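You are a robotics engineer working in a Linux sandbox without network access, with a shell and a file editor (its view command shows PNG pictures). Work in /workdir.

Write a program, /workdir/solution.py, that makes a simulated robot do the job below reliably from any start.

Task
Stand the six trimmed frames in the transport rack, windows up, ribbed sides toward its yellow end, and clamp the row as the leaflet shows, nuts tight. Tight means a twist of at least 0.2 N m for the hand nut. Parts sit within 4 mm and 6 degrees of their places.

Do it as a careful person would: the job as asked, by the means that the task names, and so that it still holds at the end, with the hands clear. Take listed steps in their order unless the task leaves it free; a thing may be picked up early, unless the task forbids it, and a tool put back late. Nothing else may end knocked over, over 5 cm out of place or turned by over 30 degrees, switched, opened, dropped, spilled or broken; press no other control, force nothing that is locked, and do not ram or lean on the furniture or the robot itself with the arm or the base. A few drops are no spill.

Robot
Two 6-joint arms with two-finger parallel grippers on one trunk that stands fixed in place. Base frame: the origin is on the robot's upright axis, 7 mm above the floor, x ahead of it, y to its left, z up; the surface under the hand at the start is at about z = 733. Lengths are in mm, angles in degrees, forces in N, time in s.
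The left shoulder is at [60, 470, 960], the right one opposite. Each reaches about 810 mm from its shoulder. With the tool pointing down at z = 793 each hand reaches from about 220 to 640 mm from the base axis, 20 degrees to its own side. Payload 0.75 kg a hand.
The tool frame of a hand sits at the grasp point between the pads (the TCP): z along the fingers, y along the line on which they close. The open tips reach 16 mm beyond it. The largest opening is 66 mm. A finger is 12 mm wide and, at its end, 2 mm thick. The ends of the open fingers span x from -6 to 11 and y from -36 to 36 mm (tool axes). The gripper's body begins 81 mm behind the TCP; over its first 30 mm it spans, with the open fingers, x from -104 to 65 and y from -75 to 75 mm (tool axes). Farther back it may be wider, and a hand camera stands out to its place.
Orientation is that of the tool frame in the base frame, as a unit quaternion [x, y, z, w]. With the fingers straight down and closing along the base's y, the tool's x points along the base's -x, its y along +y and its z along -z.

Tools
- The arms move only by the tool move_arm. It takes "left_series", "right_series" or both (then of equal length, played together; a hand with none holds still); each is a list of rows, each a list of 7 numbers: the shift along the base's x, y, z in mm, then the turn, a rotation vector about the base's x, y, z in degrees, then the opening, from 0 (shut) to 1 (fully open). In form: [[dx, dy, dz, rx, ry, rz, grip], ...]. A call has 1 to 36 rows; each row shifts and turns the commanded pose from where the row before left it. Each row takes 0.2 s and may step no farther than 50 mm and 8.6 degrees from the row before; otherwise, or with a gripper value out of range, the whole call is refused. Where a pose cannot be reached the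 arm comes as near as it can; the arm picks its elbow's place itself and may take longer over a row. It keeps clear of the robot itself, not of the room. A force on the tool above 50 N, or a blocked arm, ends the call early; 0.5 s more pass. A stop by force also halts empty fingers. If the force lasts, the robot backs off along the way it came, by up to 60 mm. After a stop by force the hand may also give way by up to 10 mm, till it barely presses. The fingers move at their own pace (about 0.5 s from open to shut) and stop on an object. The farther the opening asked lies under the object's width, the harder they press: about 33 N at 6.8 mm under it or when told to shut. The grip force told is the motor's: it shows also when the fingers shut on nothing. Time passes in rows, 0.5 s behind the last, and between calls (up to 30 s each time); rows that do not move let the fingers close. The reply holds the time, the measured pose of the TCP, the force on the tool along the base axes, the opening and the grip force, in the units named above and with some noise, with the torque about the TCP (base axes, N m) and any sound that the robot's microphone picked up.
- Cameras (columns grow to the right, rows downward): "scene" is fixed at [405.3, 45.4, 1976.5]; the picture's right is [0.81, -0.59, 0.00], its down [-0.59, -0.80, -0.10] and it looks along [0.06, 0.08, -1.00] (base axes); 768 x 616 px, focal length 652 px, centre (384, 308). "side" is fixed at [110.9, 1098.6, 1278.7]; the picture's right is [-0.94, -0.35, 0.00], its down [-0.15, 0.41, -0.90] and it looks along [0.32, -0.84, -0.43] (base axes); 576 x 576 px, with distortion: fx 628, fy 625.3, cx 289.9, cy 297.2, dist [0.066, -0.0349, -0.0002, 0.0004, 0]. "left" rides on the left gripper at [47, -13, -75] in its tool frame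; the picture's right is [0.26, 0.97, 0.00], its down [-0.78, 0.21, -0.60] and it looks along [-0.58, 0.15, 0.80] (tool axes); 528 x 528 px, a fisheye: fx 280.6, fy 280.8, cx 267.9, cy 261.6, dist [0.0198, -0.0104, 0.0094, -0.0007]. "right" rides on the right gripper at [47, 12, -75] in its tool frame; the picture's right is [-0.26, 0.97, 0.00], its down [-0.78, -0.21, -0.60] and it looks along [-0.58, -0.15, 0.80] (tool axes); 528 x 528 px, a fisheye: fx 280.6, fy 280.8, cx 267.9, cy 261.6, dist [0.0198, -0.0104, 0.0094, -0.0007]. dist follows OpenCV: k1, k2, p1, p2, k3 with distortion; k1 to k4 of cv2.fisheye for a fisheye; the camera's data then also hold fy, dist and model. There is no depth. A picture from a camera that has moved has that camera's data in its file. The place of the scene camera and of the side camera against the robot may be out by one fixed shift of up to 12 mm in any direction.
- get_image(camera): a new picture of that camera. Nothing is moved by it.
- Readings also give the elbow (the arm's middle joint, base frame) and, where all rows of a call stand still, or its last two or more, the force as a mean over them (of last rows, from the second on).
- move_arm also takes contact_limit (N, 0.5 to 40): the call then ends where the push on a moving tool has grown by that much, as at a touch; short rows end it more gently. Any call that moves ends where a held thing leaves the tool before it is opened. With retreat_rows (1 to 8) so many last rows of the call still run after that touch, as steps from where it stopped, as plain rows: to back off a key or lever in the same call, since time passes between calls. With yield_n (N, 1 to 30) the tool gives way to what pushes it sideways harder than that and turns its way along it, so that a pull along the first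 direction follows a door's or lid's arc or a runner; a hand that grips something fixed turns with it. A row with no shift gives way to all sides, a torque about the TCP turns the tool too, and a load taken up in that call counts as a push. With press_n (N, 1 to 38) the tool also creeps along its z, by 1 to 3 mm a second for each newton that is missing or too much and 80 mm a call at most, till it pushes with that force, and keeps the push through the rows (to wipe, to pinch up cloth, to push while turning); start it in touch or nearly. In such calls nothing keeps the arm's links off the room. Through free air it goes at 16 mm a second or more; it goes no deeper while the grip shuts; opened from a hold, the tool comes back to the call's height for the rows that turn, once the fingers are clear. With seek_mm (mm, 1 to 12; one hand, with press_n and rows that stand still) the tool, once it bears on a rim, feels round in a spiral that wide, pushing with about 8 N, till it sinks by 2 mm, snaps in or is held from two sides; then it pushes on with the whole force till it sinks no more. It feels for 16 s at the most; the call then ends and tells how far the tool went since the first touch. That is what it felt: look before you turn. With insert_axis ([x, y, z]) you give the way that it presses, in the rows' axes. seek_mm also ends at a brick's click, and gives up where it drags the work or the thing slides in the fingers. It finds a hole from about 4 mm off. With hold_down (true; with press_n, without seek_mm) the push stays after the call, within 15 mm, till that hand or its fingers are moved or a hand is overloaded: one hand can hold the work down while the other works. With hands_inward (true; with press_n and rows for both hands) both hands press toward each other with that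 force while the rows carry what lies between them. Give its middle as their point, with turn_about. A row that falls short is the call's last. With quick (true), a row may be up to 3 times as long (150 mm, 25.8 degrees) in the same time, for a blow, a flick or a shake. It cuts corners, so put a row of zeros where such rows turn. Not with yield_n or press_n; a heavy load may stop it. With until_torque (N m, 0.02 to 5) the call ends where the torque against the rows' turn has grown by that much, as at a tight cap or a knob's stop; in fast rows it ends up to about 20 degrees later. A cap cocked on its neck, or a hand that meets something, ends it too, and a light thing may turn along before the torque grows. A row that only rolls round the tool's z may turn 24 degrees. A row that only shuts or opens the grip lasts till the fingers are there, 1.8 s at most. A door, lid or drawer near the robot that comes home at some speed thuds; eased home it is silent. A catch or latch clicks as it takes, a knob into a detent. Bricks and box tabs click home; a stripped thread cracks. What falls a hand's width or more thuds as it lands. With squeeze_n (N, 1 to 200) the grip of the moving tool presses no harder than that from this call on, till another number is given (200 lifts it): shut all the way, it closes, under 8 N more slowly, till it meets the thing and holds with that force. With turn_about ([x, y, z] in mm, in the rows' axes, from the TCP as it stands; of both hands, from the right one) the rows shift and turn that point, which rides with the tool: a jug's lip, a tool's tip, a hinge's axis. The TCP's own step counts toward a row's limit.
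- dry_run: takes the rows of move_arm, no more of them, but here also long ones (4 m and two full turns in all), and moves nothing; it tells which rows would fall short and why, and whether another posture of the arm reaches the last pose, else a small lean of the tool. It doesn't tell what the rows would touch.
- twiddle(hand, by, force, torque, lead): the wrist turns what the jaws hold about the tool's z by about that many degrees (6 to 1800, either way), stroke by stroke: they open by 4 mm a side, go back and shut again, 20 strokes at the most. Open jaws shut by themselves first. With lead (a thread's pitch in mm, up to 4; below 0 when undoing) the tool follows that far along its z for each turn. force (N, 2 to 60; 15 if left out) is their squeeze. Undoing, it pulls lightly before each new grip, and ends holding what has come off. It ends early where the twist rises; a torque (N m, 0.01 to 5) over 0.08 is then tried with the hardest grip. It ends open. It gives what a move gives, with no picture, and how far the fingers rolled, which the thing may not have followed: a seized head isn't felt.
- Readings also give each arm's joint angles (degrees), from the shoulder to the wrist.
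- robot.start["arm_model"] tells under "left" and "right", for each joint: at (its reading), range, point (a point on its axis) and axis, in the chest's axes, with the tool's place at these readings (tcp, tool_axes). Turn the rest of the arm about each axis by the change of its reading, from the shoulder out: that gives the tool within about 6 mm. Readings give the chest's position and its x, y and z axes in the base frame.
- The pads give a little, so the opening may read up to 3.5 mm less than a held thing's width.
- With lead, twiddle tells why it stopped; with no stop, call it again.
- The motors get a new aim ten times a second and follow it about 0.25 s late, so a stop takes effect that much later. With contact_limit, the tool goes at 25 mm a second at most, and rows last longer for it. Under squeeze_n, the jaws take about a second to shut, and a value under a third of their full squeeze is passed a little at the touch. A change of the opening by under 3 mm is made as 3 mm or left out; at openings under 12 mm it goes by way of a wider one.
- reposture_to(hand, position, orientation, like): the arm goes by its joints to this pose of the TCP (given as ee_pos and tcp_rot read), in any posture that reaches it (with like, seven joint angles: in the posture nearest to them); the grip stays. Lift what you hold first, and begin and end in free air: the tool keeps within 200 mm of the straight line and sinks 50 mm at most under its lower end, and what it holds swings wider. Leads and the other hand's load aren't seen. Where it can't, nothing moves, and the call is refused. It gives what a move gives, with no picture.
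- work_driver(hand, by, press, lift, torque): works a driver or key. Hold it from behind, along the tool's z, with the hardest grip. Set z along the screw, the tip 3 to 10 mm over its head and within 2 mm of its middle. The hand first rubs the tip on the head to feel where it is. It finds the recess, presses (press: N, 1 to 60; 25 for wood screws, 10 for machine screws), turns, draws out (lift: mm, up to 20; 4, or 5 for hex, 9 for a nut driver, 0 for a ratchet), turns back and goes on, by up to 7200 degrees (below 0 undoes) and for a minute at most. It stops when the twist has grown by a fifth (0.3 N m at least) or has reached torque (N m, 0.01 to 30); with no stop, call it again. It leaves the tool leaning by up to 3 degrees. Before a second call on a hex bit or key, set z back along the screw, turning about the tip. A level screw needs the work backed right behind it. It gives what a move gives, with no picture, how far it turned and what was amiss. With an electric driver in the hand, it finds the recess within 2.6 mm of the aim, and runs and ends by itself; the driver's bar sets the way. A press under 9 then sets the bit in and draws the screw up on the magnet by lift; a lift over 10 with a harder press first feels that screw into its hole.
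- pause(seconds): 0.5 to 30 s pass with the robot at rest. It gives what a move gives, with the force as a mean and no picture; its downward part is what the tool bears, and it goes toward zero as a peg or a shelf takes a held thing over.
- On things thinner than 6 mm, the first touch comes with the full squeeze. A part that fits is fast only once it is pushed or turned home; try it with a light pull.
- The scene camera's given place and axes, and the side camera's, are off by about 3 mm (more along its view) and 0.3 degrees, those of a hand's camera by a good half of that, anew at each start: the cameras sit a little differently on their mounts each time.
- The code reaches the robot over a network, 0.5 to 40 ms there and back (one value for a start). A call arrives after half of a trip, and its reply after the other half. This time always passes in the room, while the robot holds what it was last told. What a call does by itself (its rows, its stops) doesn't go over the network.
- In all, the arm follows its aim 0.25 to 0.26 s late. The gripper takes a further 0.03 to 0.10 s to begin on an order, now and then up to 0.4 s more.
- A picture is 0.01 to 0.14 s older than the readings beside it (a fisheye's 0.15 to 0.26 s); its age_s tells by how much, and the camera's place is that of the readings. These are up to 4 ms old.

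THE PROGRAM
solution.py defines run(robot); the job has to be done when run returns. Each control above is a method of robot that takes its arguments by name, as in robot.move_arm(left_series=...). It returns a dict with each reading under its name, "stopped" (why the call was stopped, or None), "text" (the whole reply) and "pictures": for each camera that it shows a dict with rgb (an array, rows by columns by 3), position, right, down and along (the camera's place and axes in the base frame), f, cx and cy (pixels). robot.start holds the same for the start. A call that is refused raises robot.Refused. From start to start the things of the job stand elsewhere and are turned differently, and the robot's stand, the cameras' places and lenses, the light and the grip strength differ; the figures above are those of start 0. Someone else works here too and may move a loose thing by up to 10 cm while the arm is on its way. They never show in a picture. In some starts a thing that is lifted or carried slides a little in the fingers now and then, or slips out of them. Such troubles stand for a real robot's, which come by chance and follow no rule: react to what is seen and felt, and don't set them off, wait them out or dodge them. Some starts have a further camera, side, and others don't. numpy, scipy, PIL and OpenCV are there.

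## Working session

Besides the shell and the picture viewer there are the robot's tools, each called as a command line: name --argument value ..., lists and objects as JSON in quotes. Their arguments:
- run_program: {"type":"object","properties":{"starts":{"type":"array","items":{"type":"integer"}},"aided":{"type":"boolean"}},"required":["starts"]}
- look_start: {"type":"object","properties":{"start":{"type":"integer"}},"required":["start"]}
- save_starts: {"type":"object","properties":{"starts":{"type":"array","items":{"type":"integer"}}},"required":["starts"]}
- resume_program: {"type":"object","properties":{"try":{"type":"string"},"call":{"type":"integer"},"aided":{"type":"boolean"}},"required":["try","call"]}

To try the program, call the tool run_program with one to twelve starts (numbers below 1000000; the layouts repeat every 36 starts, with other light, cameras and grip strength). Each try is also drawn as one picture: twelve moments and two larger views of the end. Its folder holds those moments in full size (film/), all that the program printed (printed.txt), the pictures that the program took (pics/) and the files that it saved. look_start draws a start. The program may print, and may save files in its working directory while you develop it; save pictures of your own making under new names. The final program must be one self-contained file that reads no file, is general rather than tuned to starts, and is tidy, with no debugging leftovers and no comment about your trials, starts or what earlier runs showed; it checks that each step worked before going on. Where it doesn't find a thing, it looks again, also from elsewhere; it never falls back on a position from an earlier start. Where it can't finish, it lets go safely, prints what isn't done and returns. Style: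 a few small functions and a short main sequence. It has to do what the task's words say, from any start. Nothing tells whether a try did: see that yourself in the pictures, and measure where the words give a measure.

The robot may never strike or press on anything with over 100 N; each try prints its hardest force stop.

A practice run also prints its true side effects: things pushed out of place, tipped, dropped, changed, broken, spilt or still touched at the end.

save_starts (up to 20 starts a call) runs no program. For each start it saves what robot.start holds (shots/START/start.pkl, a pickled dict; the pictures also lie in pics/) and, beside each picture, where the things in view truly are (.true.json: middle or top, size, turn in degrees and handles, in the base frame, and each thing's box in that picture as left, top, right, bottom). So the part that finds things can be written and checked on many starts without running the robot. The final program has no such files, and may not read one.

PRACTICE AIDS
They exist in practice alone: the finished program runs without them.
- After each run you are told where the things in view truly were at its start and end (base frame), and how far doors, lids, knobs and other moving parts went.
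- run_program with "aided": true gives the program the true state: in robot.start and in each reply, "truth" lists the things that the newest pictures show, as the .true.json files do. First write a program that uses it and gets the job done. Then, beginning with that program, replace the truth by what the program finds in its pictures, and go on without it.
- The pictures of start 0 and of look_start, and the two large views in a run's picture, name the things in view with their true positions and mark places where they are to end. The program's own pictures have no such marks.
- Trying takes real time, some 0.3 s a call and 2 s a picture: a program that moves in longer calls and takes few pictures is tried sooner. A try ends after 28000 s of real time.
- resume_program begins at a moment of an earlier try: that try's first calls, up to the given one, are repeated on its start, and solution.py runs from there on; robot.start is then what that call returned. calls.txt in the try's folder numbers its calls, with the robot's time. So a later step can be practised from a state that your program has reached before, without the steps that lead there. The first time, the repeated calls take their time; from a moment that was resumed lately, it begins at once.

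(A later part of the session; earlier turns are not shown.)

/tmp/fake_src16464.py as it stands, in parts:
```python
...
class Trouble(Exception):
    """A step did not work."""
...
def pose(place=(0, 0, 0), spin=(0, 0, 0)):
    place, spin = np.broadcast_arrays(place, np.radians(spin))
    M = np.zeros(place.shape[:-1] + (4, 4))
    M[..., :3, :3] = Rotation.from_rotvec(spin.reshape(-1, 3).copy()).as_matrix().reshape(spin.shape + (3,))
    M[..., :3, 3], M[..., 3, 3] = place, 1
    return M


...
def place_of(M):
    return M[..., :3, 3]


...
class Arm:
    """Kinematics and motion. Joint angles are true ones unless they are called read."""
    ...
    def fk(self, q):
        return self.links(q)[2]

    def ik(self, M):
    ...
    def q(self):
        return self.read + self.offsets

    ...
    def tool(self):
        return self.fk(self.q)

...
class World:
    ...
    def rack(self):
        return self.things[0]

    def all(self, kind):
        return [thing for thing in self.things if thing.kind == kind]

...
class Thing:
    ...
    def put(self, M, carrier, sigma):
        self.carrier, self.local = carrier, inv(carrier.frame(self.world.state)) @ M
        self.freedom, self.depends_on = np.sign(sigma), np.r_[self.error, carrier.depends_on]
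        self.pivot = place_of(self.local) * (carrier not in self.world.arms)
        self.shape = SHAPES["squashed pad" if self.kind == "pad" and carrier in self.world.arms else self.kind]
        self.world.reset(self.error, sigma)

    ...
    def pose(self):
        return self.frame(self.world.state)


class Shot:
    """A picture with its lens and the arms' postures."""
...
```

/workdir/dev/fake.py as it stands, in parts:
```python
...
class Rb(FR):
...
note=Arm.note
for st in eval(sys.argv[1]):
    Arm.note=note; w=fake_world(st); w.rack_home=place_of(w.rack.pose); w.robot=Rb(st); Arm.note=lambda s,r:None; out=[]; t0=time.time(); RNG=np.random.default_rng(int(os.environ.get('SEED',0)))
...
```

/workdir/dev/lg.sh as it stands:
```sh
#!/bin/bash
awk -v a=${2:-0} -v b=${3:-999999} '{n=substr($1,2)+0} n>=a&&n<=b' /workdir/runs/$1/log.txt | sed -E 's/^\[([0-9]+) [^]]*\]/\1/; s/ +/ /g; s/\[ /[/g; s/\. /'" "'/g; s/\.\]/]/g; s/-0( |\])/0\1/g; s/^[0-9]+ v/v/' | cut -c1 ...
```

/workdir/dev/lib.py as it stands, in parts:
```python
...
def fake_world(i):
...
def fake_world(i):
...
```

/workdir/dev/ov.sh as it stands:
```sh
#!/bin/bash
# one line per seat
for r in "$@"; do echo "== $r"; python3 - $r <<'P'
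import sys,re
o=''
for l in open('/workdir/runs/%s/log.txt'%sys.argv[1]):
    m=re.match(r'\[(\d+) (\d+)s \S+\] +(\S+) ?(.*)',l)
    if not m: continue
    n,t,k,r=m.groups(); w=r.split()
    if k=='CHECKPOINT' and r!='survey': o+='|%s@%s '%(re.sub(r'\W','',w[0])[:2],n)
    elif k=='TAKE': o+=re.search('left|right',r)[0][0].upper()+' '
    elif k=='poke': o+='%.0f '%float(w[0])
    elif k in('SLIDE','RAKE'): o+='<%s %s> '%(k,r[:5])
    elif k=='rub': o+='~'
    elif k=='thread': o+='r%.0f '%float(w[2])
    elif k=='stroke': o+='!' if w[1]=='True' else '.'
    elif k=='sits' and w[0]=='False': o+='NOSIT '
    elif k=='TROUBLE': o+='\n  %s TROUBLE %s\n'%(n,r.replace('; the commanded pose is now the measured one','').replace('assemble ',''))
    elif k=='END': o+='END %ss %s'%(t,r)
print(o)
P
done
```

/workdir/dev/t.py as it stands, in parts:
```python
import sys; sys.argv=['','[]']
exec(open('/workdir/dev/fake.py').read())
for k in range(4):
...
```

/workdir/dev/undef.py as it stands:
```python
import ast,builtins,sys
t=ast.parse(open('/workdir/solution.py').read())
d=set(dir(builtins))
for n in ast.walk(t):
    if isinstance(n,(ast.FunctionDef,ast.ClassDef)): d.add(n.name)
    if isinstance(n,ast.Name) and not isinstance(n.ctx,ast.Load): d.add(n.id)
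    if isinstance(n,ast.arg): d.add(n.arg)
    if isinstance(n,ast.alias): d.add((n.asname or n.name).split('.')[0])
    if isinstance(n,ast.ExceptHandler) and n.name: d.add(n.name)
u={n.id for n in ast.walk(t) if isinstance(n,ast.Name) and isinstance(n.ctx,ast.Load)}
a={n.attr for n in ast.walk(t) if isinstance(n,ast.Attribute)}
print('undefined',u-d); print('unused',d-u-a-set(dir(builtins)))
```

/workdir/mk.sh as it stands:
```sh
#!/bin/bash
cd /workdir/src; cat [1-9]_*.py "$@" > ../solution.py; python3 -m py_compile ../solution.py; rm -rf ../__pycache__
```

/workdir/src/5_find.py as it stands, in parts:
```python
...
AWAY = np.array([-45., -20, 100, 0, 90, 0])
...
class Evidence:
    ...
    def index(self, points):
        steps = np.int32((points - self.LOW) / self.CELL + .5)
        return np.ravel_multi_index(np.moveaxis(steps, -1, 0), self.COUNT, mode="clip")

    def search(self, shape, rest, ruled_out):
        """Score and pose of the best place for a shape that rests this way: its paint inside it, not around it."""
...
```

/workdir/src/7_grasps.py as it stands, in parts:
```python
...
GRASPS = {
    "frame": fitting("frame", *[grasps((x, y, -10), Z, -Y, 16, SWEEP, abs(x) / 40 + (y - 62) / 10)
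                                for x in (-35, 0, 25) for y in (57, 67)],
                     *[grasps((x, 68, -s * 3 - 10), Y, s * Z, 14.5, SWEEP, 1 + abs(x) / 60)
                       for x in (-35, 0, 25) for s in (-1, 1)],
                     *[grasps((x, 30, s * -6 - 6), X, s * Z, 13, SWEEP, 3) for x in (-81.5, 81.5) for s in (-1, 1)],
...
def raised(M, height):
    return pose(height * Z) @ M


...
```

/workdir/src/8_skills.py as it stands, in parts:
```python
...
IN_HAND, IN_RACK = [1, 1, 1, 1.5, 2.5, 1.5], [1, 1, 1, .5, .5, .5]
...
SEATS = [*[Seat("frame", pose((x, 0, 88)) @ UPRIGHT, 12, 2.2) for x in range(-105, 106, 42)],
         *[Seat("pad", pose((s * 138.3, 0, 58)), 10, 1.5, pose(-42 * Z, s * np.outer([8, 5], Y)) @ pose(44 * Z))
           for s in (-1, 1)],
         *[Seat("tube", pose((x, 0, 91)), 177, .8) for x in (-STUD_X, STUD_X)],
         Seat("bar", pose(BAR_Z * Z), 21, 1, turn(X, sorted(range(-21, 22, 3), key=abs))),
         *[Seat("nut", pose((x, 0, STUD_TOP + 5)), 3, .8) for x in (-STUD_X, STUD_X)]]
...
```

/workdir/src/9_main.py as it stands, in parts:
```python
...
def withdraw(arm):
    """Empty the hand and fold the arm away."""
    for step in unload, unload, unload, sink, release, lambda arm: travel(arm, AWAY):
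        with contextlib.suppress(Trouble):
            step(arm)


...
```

```bash
cd /workdir; dev/ov.sh 061_start530; W=200 dev/lg.sh 061_start530 0 300 | head -80
```

```text
== 061_start530

  55 TROUBLE a leaflet is not to be seen @ look_around
|fr@124 R R ~12 ~11 ~0 |fr@245 L L ~12 ~~0 END 1327s cpu 164
2 CHECKPOINT survey
v0055_1 look_around s rack 0.85 moved 3.9 0.3 err [0 1.1 3.7 0 0 -0.3]
55 FOOLED
55 TROUBLE a leaflet is not to be seen @ look_around
55 WITHDRAW left None
56 WITHDRAW right None
57 CHECKPOINT survey
v0110_2 look_around sll rack 0.72 moved 0.5 0.1 err [-1.2 -3.2 -2.2 0 0 -0.4]
110 FOUND ra3/0 fr1/0 fr1/1 fr4/0 fr2/0 fr2/0 pa2/0 tu4/0 pa2/0 tu4/0 ba2/0 nu4/0 nu5/0 bo4/0 le? fr1/0
v0117_3 lr rack 0.83 moved 1.0 0.0 err [-1.1 -3.7 -2.3 0 0 -0.3]
v0117_4 lr frame 0.92 moved 0.1 0.4 err [0.1 -1.1 -0.9 -0.1 0.3 -0.2]
117 high False [-104.2 1.4 87.1] true [-104.4 2.4 88 ] 90 90.0
v0124_5 rl rack 0.78 moved 0.3 0.2 err [-0.9 -3.6 -2.4 0 0 -0.1]
v0124_6 rl frame 0.84 moved 0.3 0.3 err [0.2 -1.3 -0.1 0 -0.4 -0.1]
124 high False [-63.7 0.7 87.9] true [-63.9 2.1 88 ] 90 90.0
124 CHECKPOINT ('frame', -21.0)
132 try 46 0.50
132 try -11 0.33
v0132_7 examine rr frame 0.67++ moved 0.4 0.1 err [-0.2 0.4 -1 0 0 0.3]
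132 TAKE frame [606 -8 782] right at[-35 68 -13] z[0.5 -0.1 -0.9] y[0.2 1 0 ] c2.5 [47 62 43 -29 63 72]
v0139_8 approach r frame 0.72 moved 0.7 0.0 err [-0.7 -0.1 -1 0 0 0.2]
v0146_9 take r frame 0.87 moved 1.3 1.3 err [-0.5 -0.7 -1.2 -1.2 0.7 1 ]
146 taken open 14.1 off [3.5 -0.5 4.4] [0.5 -1.1 0 ]
146 EXCHANGE ('table', 5.7, [396.0, -458.0, 815.0], 'right at[-36 69 -8] z[0.6 -0.8 0 ] y[0 0 -1] c0.0', 'right at[-35 68 -7] z[0.3 1 0 ] y[0 0 -1] c3.1')
v0154_0 carry r frame 0.85 moved 0.5 0.5 err [-0.4 2.6 0 0.3 0.4 -0.4]
159 TAKE frame [396 -458 815] right at[-35 68 -7] z[0.3 1 0 ] y[0 0 -1] c3.1 [-37 35 129 70 95 105]
v0164_1 approach r frame 0.90 moved 1.5 0.5 err [4.5 2.3 0 0 0 0 ]
v0170_2 take r frame 0.96 moved 0.7 0.5 err [3.7 1.7 0.2 0 -0.3 0.5]
170 taken open 14.1 off [0.1 0.2 -0.3] [0.4 0.2 0.2]
170 INSERT right [42 65 52 142 34 123]
v0184_3 insert llr rack 0.84 moved 0.6 0.2 err [-1 -3.7 -2.2 0 0 -0.1]
v0184_4 insert llr frame 0.85 moved 0.2 0.1 err [1 -0.6 -0.1 0.1 0.1 0.7]
193 rub
196 poke 11.7 [-0.7 -0.8]
v0207_5 insert llr rack 0.76 moved 0.7 0.0 err [-0.3 -3.7 -2.3 0 0 -0.2]
v0207_6 insert llr frame 0.79 moved 0.8 0.7 err [2 -0.9 -0.2 -0.1 -0.6 0.4]
212 rub
215 poke 11.3 [-2.4 -1.1]
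v0225_7 insert llr rack 0.85 moved 0.8 0.2 err [-0.8 -4.4 -2.2 0 0 -0.4]
v0225_8 insert llr frame 0.90 moved 0.5 0.4 err [2.5 -0.6 -0.4 -0.1 -1.6 0.4]
229 rub
232 poke 0.2 [0.1 1.2]
v0245_9 sits rl rack 0.83 moved 0.4 0.0 err [-1.2 -4.6 -2.2 0 0 -0.4]
v0245_0 sits rl frame 0.85 moved 0.3 0.1 err [1 -0.4 -0.1 0 0.1 0.1]
245 sits True [-21.6 1.4 87.9] true [-22.5 1.8 88 ] 90 90.0
245 FILLED frame cpu 136 mem 320
245 CHECKPOINT ('frame', 21.0)
254 try 92 0.57
254 try -60 0.25
v0254_1 examine ll frame 0.78 moved 0.9 0.1 err [-0.9 -2.4 0 0 0 -0.1]
254 TAKE frame [688 531 815] left at[0 57 -10] z[0.5 0.1 -0.9] y[-0.1 1 0 ] c0.3 [-4 41 67 -3 42 6]
v0261_2 approach l frame 0.89 moved 0.3 0.2 err [-0.7 -2.5 0 0 0 -0.3]
v0271_3 take l frame 0.85 moved 1.3 0.5 err [0.2 -3.6 -0.7 -0.7 -0.1 -0.3]
271 taken open 16.0 off [-0.4 0.8 0 ] [-0.4 0 0 ]
271 EXCHANGE ('table', 4.7, [542.0, 439.0, 815.0], 'left at[0 57 -9] z[-0.1 0.5 -0.9] y[-1 -0.1 0 ] c0.0', 'left at[-35 67 -10] z[0.1 -0.6 -0.8] y[1 0.1 0 ] c2.0')
v0276_4 carry l frame 0.89 moved 0.6 0.3 err [2 -1.7 0.1 0.2 -0.7 0.3]
284 TAKE frame [542 439 815] left at[-35 67 -10] z[0.1 -0.6 -0.8] y[1 0.1 0 ] c2.0 [-16 36 79 40 78 -114]
v0289_5 approach l frame 0.90 moved 0.9 0.1 err [1.3 -3.4 0 0 0 0.3]
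v0299_6 take l frame 0.99 moved 1.0 0.5 err [1 -3.3 -1 0.4 -0.2 0.2]
299 taken open 16.0 off [1.7 -0.4 0.4] [-0.4 0.5 -0.3]
299 INSERT left [46 48 55 -31 49 53]
```

View /workdir/runs/061_start530/film.png

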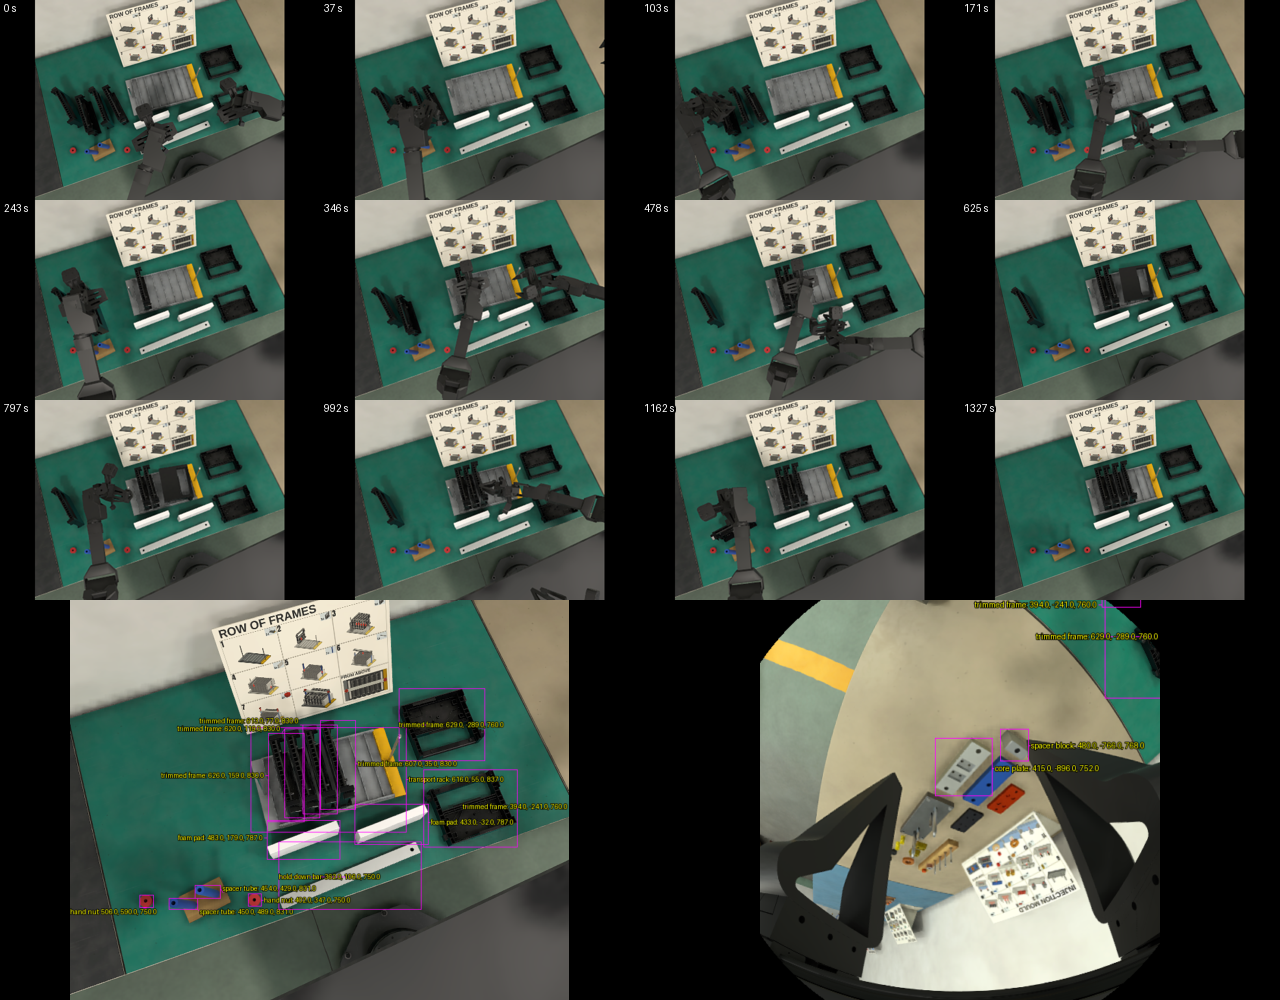

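```bash
cd /workdir; for f in $(grep -l "left the tool" runs/*/log.txt); do python3 - $f <<'E'
import sys,re
last='';
for l in open(sys.argv[1]):
    if ' TAKE ' in l: last=l
    if 'TROUBLE' in l and 'left the tool' in l: print(sys.argv[1][5:-8],' '.join(last.split()[:5])[:60].replace('[',''),'|',' '.join(l.split()[:2]),re.search(r'row \d+ \(\w+',l)[0],l.split('@')[-1].strip())
E
done; grep -c "left the tool" runs/*/printed.txt | grep -v ":0" | tr '\n' ' '; for s in 053_start509 060_start516 060_start525 060_start536; do echo; echo $s; grep reposture runs/$s/calls.txt | tr '\n' ' '; done
```

```text
025_start0 1401 2534s 1870/2394] TAKE nut | [1524 2799s row 15 (left assemble tighten turn_nut follow play
025_start0 1401 2534s 1870/2394] TAKE nut | [1591 2897s row 13 (left assemble tighten turn_nut follow play
025_start0 1401 2534s 1870/2394] TAKE nut | [1657 2997s row 12 (left assemble tighten turn_nut follow play
025_start0 1401 2534s 1870/2394] TAKE nut | [1725 3097s row 14 (left assemble tighten turn_nut follow play
025_start0 1401 2534s 1870/2394] TAKE nut | [1791 3196s row 13 (left assemble tighten turn_nut follow play
025_start0 1401 2534s 1870/2394] TAKE nut | [1857 3296s row 16 (left assemble tighten turn_nut follow play
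025_start2 415 620s 508/715] TAKE frame | [469 708s row 6 (left poke settle glide follow play
025_start9 1348 2475s 1798/2340] TAKE nut | [1453 2748s row 11 (left assemble tighten turn_nut follow play
025_start9 1348 2475s 1798/2340] TAKE nut | [1521 2848s row 17 (left assemble tighten turn_nut follow play
025_start9 1348 2475s 1798/2340] TAKE nut | [1587 2948s row 19 (left assemble tighten turn_nut follow play
025_start9 1348 2475s 1798/2340] TAKE nut | [1653 3047s row 18 (left assemble tighten turn_nut follow play
025_start9 1348 2475s 1798/2340] TAKE nut | [1719 3148s row 19 (left assemble tighten turn_nut follow play
025_start9 1348 2475s 1798/2340] TAKE nut | [1785 3247s row 26 (left assemble tighten turn_nut follow play
026_start1 992 1980s 1426/2206] TAKE nut | [1360 2776s row 18 (right assemble tighten turn_nut follow play
026_start2 1350 2591s 1932/2836] TAKE bar | [1365 2625s row 6 (right insert go travel follow play
026_start7 199 352s 234/509] TAKE frame | [214 379s row 9 (left fetch take glide follow play
026_start9 974 1957s 1490/2257] TAKE nut | [1085 2237s row 35 (left assemble tighten turn_nut follow play
026_start9 974 1957s 1490/2257] TAKE nut | [1184 2423s row 12 (left assemble tighten turn_nut follow play
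026_start9 974 1957s 1490/2257] TAKE nut | [1194 2440s row 13 (left assemble tighten turn_nut follow play
026_start9 974 1957s 1490/2257] TAKE nut | [1261 2544s row 14 (left assemble tighten turn_nut follow play
026_start9 974 1957s 1490/2257] TAKE nut | [1270 2560s row 27 (left assemble tighten turn_nut follow play
027_start1 62 98s 61/347] TAKE frame | [74 119s row 9 (left fetch take glide follow play
027_start6 798 1616s 1016/1909] TAKE bar | [910 1868s row 6 (left fill insert glide follow play
027_start7 344 657s 388/824] TAKE frame | [361 689s row 7 (right insert go travel follow play
027_start7 473 892s 529/1085] TAKE frame | [485 920s row 21 (right fetch take glide follow play
028_start26 877 1792s 1272/2152] TAKE nut | [1093 2162s row 5 (left assemble tighten turn_nut follow play
028_start26 877 1792s 1272/2152] TAKE nut | [4784 8573s row 5 (left assemble tighten turn_nut follow play
028_start29 61 97s 68/377] TAKE frame | [74 121s row 11 (left fetch take glide follow play
028_start29 749 1513s 959/1971] TAKE pad | [786 1596s row 1 (left hover go travel follow play
028_start6 352 676s 458/946] TAKE frame | [367 705s row 9 (right fetch take glide follow play
028_start8 128 237s 171/507] TAKE frame | [175 327s row 4 (left carry go travel follow play
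048_start455 378 732s 619/1111] TAKE frame | [391 758s row 8 (right fetch take glide follow play
048_start463 1052 2160s 1610/2685] TAKE nut | [1631 3028s row 3 (right assemble tighten turn_nut follow play
runs/015_start9/printed.txt:1 runs/025_start0/printed.txt:6 runs/025_start2/printed.txt:1 runs/025_start9/printed.txt:6 runs/026_start2/printed.txt:1 runs/026_start7/printed.txt:1 runs/027_start1/printed.txt:1 runs/027_start6/printed.txt:1 runs/027_start7/printed.txt:2 runs/028_start29/printed.txt:2 runs/028_start6/printed.txt:1 runs/028_start8/printed.txt:1 runs/032_start423/printed.txt:1 runs/048_start455/printed.txt:1 runs/053_start509/printed.txt:1 runs/060_start516/printed.txt:1 runs/060_start525/printed.txt:1 runs/060_start536/printed.txt:1 
053_start509
1 0.8 s reposture_to 2 1.5 s reposture_to 375 725.9 s reposture_to 376 726.6 s reposture_to 
060_start516
1 0.8 s reposture_to 2 1.5 s reposture_to 893 1865.8 s reposture_to 894 1866.5 s reposture_to 
060_start525
1 1.3 s reposture_to 2 2.0 s reposture_to 998 2094.4 s reposture_to 999 2095.1 s reposture_to 
060_start536
1 0.8 s reposture_to 2 1.5 s reposture_to 543 1064.8 s reposture_to 544 1065.6 s reposture_to 
```

```bash
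cd /workdir; cat > dev/pc.py <<'E'
# montage of the pictures around a call: RUN call before after [RUN call before after ...]
import sys,glob,os,cv2,numpy as np
S=int(os.environ.get('S',330)); C=int(os.environ.get('C',6)); ims=[]; A=sys.argv[1:]
for r,c,b,a in zip(A[::4],*[map(int,A[k::4]) for k in (1,2,3)]):
    P=[f for f in sorted(glob.glob(f'/workdir/runs/{r}/pics/*.png'),key=lambda f:int(os.path.basename(f).split('_')[0])) if not os.path.basename(f).startswith('000')]
    L=[l.split() for l in open(f'/workdir/runs/{r}/calls.txt')]; G=[int(w[0]) for w in L if w[0].isdigit() and w[3]=='get_image']
    k=np.searchsorted(G,c)
    print(r,*['%s:%s'%(w[0],'P' if w[3]=='get_image' else '%.1f'%(float(w[1])-float(v[1]))+'R'*(w[3][0]=='r')) for v,w in zip(L,L[1:]) if G[k-b]<=int(w[0])<=G[min(k+a-1,len(G)-1)] and w[3]!='pause'])
    for g,f in list(zip(G,P))[k-b:k+a]:
        im=cv2.resize((255*(cv2.imread(f)/255)**.65).astype(np.uint8),(S,S),interpolation=cv2.INTER_AREA); cv2.putText(im,'%s c%d %s'%(r[-3:],g,os.path.basename(f)[:-4]),(4,16),0,.55,(0,255,255),2); ims.append(im)
ims+=[0*ims[0]]*(-len(ims)%C)
cv2.imwrite('/tmp/m.png',np.vstack([np.hstack(ims[i:i+C]) for i in range(0,len(ims),C)]))
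E
S=400 C=4 python3 dev/pc.py 060_start516 893 3 1 060_start525 998 3 1 060_start536 543 3 1
```

```text
060_start516 884:P 885:2.1 886:4.7 888:P 890:P 891:7.8 892:2.5 893:0.8R 894:0.7R 895:1.6 896:1.6 897:5.2 898:1.1 900:P
060_start525 973:P 974:6.6 975:1.5 976:5.5 977:1.6 978:2.8 979:1.5 981:P 982:2.5 983:2.3 984:1.2 985:1.1 986:1.1 987:1.5 988:1.6 989:4.0 990:1.9 992:P 993:2.4 994:1.1 995:2.2 996:1.5 997:3.7 998:0.7R 999:0.7R 1000:1.6 1001:2.9 1002:4.3 1003:1.6 1004:2.9 1005:4.4 1006:1.1 1008:P
060_start536 527:P 528:4.1 529:4.1 530:1.6 531:3.7 533:P 534:1.9 535:1.5 536:1.2 537:1.1 538:1.5 539:2.9 541:P 542:4.5 543:0.7R 544:0.8R 545:1.5 546:3.8 547:1.1 549:P
```

View /tmp/m.png

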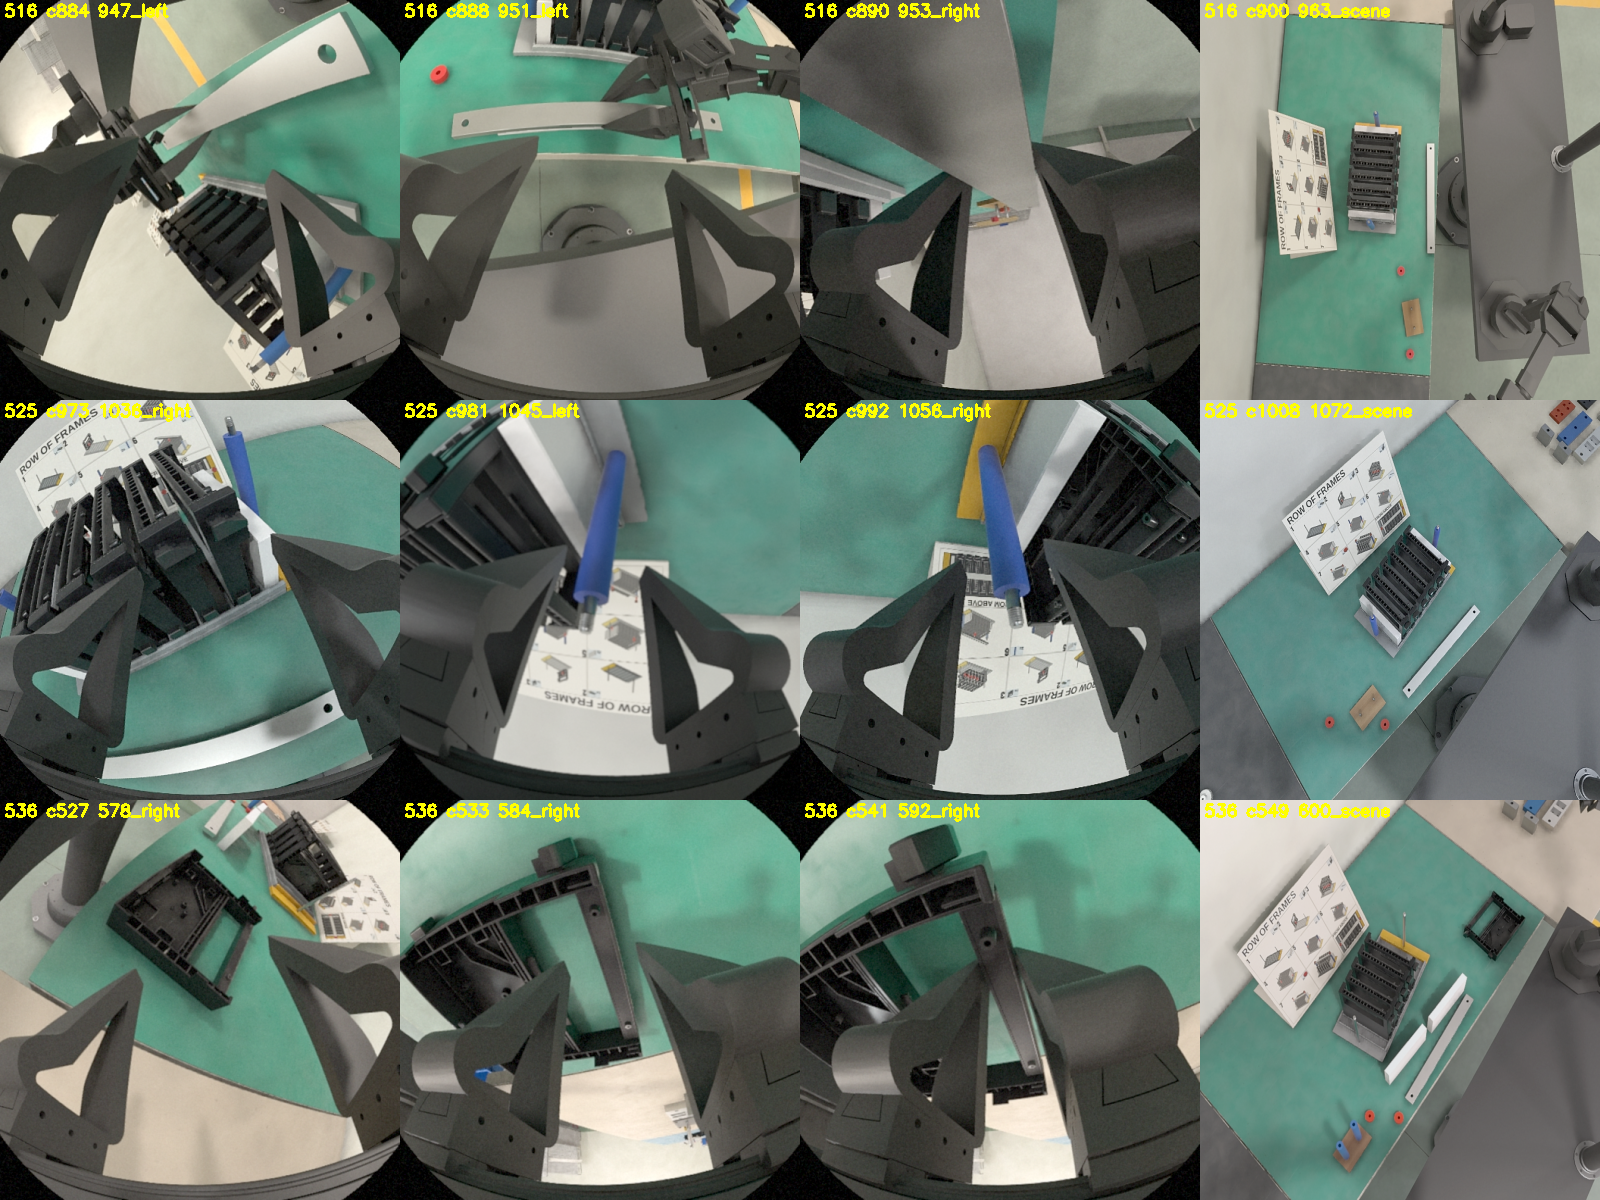

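```bash
cd /workdir; rm -f dev/fool2; cat > /tmp/t_unload.py <<'E'
import sys
src=open('/workdir/dev/fake.py').read(); exec(src[:src.index("for st in eval")])
for case in ('shrug','sink'):
    Arm.note=note; w=fake_world(26); w.rack_home=place_of(w.rack.pose); w.robot=Rb(26); Arm.note=lambda s,r:None; out=[]
    for a in w.arms: a.read=a.wanted=AWAY; a.command=a.fk(AWAY); Shot(w,a)
    F=sorted(w.all('frame'),key=lambda t:abs(t.pose[1,3]-300))
    for t,s in zip(F,SEATS[:2]): t.put(w.rack.pose@s.local,w.rack,IN_RACK); t.seat=s
    a=w.arms[0]; M=raised(w.rack.pose@SEATS[2].local,14 if case=='shrug' else 60)
    G=min(GRASPS['frame'][0][GRASPS['frame'][1]==16],key=lambda g:abs(a.ik(M@g)[2]-24)+abs(a.ik(M@g)[5]-30)/50)
    a.read=a.wanted=a.ik(M@G); a.command=a.tool; a.width=16; a.jaws=0; a.opening=15; a.held=F[2]; F[2].put(a.tool@inv(G),a,IN_HAND); print(a.q.round())
    if case=='sink':
        def put_aside(arm): raise Trouble('x')
        _rel=release
        def release(arm): print('height at release',(arm.held.pose-w.rack.pose@SEATS[2].local)[2,3].round(1)); _rel(arm)
    withdraw(a); print(case,place_of(inv(w.rack.pose)@F[2].pose).round(),a.held,a.q.round())
E
python3 /tmp/t_unload.py; (timeout 480 python3 dev/fake.py "[26,27,22,19]" > /tmp/f0.txt 2>&1 &) ; SEED=1 timeout 480 python3 dev/fake.py "[8,15,24,2]" > /tmp/f1.txt 2>&1; sleep 5; cat /tmp/f0.txt /tmp/f1.txt
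```

```text
[ 39.  59.  24. -10.  79.  31.]
shrug [-248. -115.   75.] None [-45. -20. 100.   0.  90.   0.]
[  39.   58.   24.  -22.   64. -145.]
height at release 13.4
sink [-19.   0.  98.] None [-45. -20. 100.   0.  90.   0.]
26  fL fLL fL fLL fR fR pLL[5s,5] pR tL tLR^ b<-85:-85>L@0/0 nL nLR Tl41Tr20<77:77> off8 91/1450
27  fL fL fL fLR^ fR fRR pLL pR tL tLR^ bL@11/0 nL nLR Tl42Tr22 off0 93/1365
22  fL fL fLR^ fLR^ fR fR pL pR tL tLR^ bL@18/0 nL nLR Tl41Tr18 off0 88/1306
19  fL fL fLR^ fLR^ fR fR pL[5s,8] pR tL tLR^ bRL@8/0 nL nLR Tl41Tr15 off0 93/1303
8  fL fLR^ fLR^ fLR^ fR fR pLL pR tL tLR^ b<-35:-35>RR@0/0 nL nLR Tl19Tr22 off35 88/1427
15  fL fLR^ fLR^ fLR^ fR fR pLL pR tL tLR^ b<-55:-55>L@1/0 nL nLR Tl41Tr21<47:47> off8 93/1467
24  fR fLR^ fLR fLR fR fR pR pR tL tR b<-20:-20>R@1/0 nLR nLR Tr11Tr41 off20 81/1367
2  fL fLR^ fLR^ fLR^ fR fRR pLL pR[6s,6] tL tLR^ b<-40:-40>R@0/0 nL nLR Tl19Tr41<32:32> off8 107/1480
```

```bash
cd /workdir; ls dev/fool* 2>/dev/null; ./mk.sh; python3 dev/undef.py; awk 'length>120' solution.py; wc solution.py; grep -n "open(\|pickle\|truth\|Dev\b" solution.py; rm -rf bak/src13; cp -r src bak/src13; cp solution.py bak/sol062.py
```

```text
undefined set()
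unused {'__init__', '_', 'run'}
 1799 10700 85653 solution.py
```

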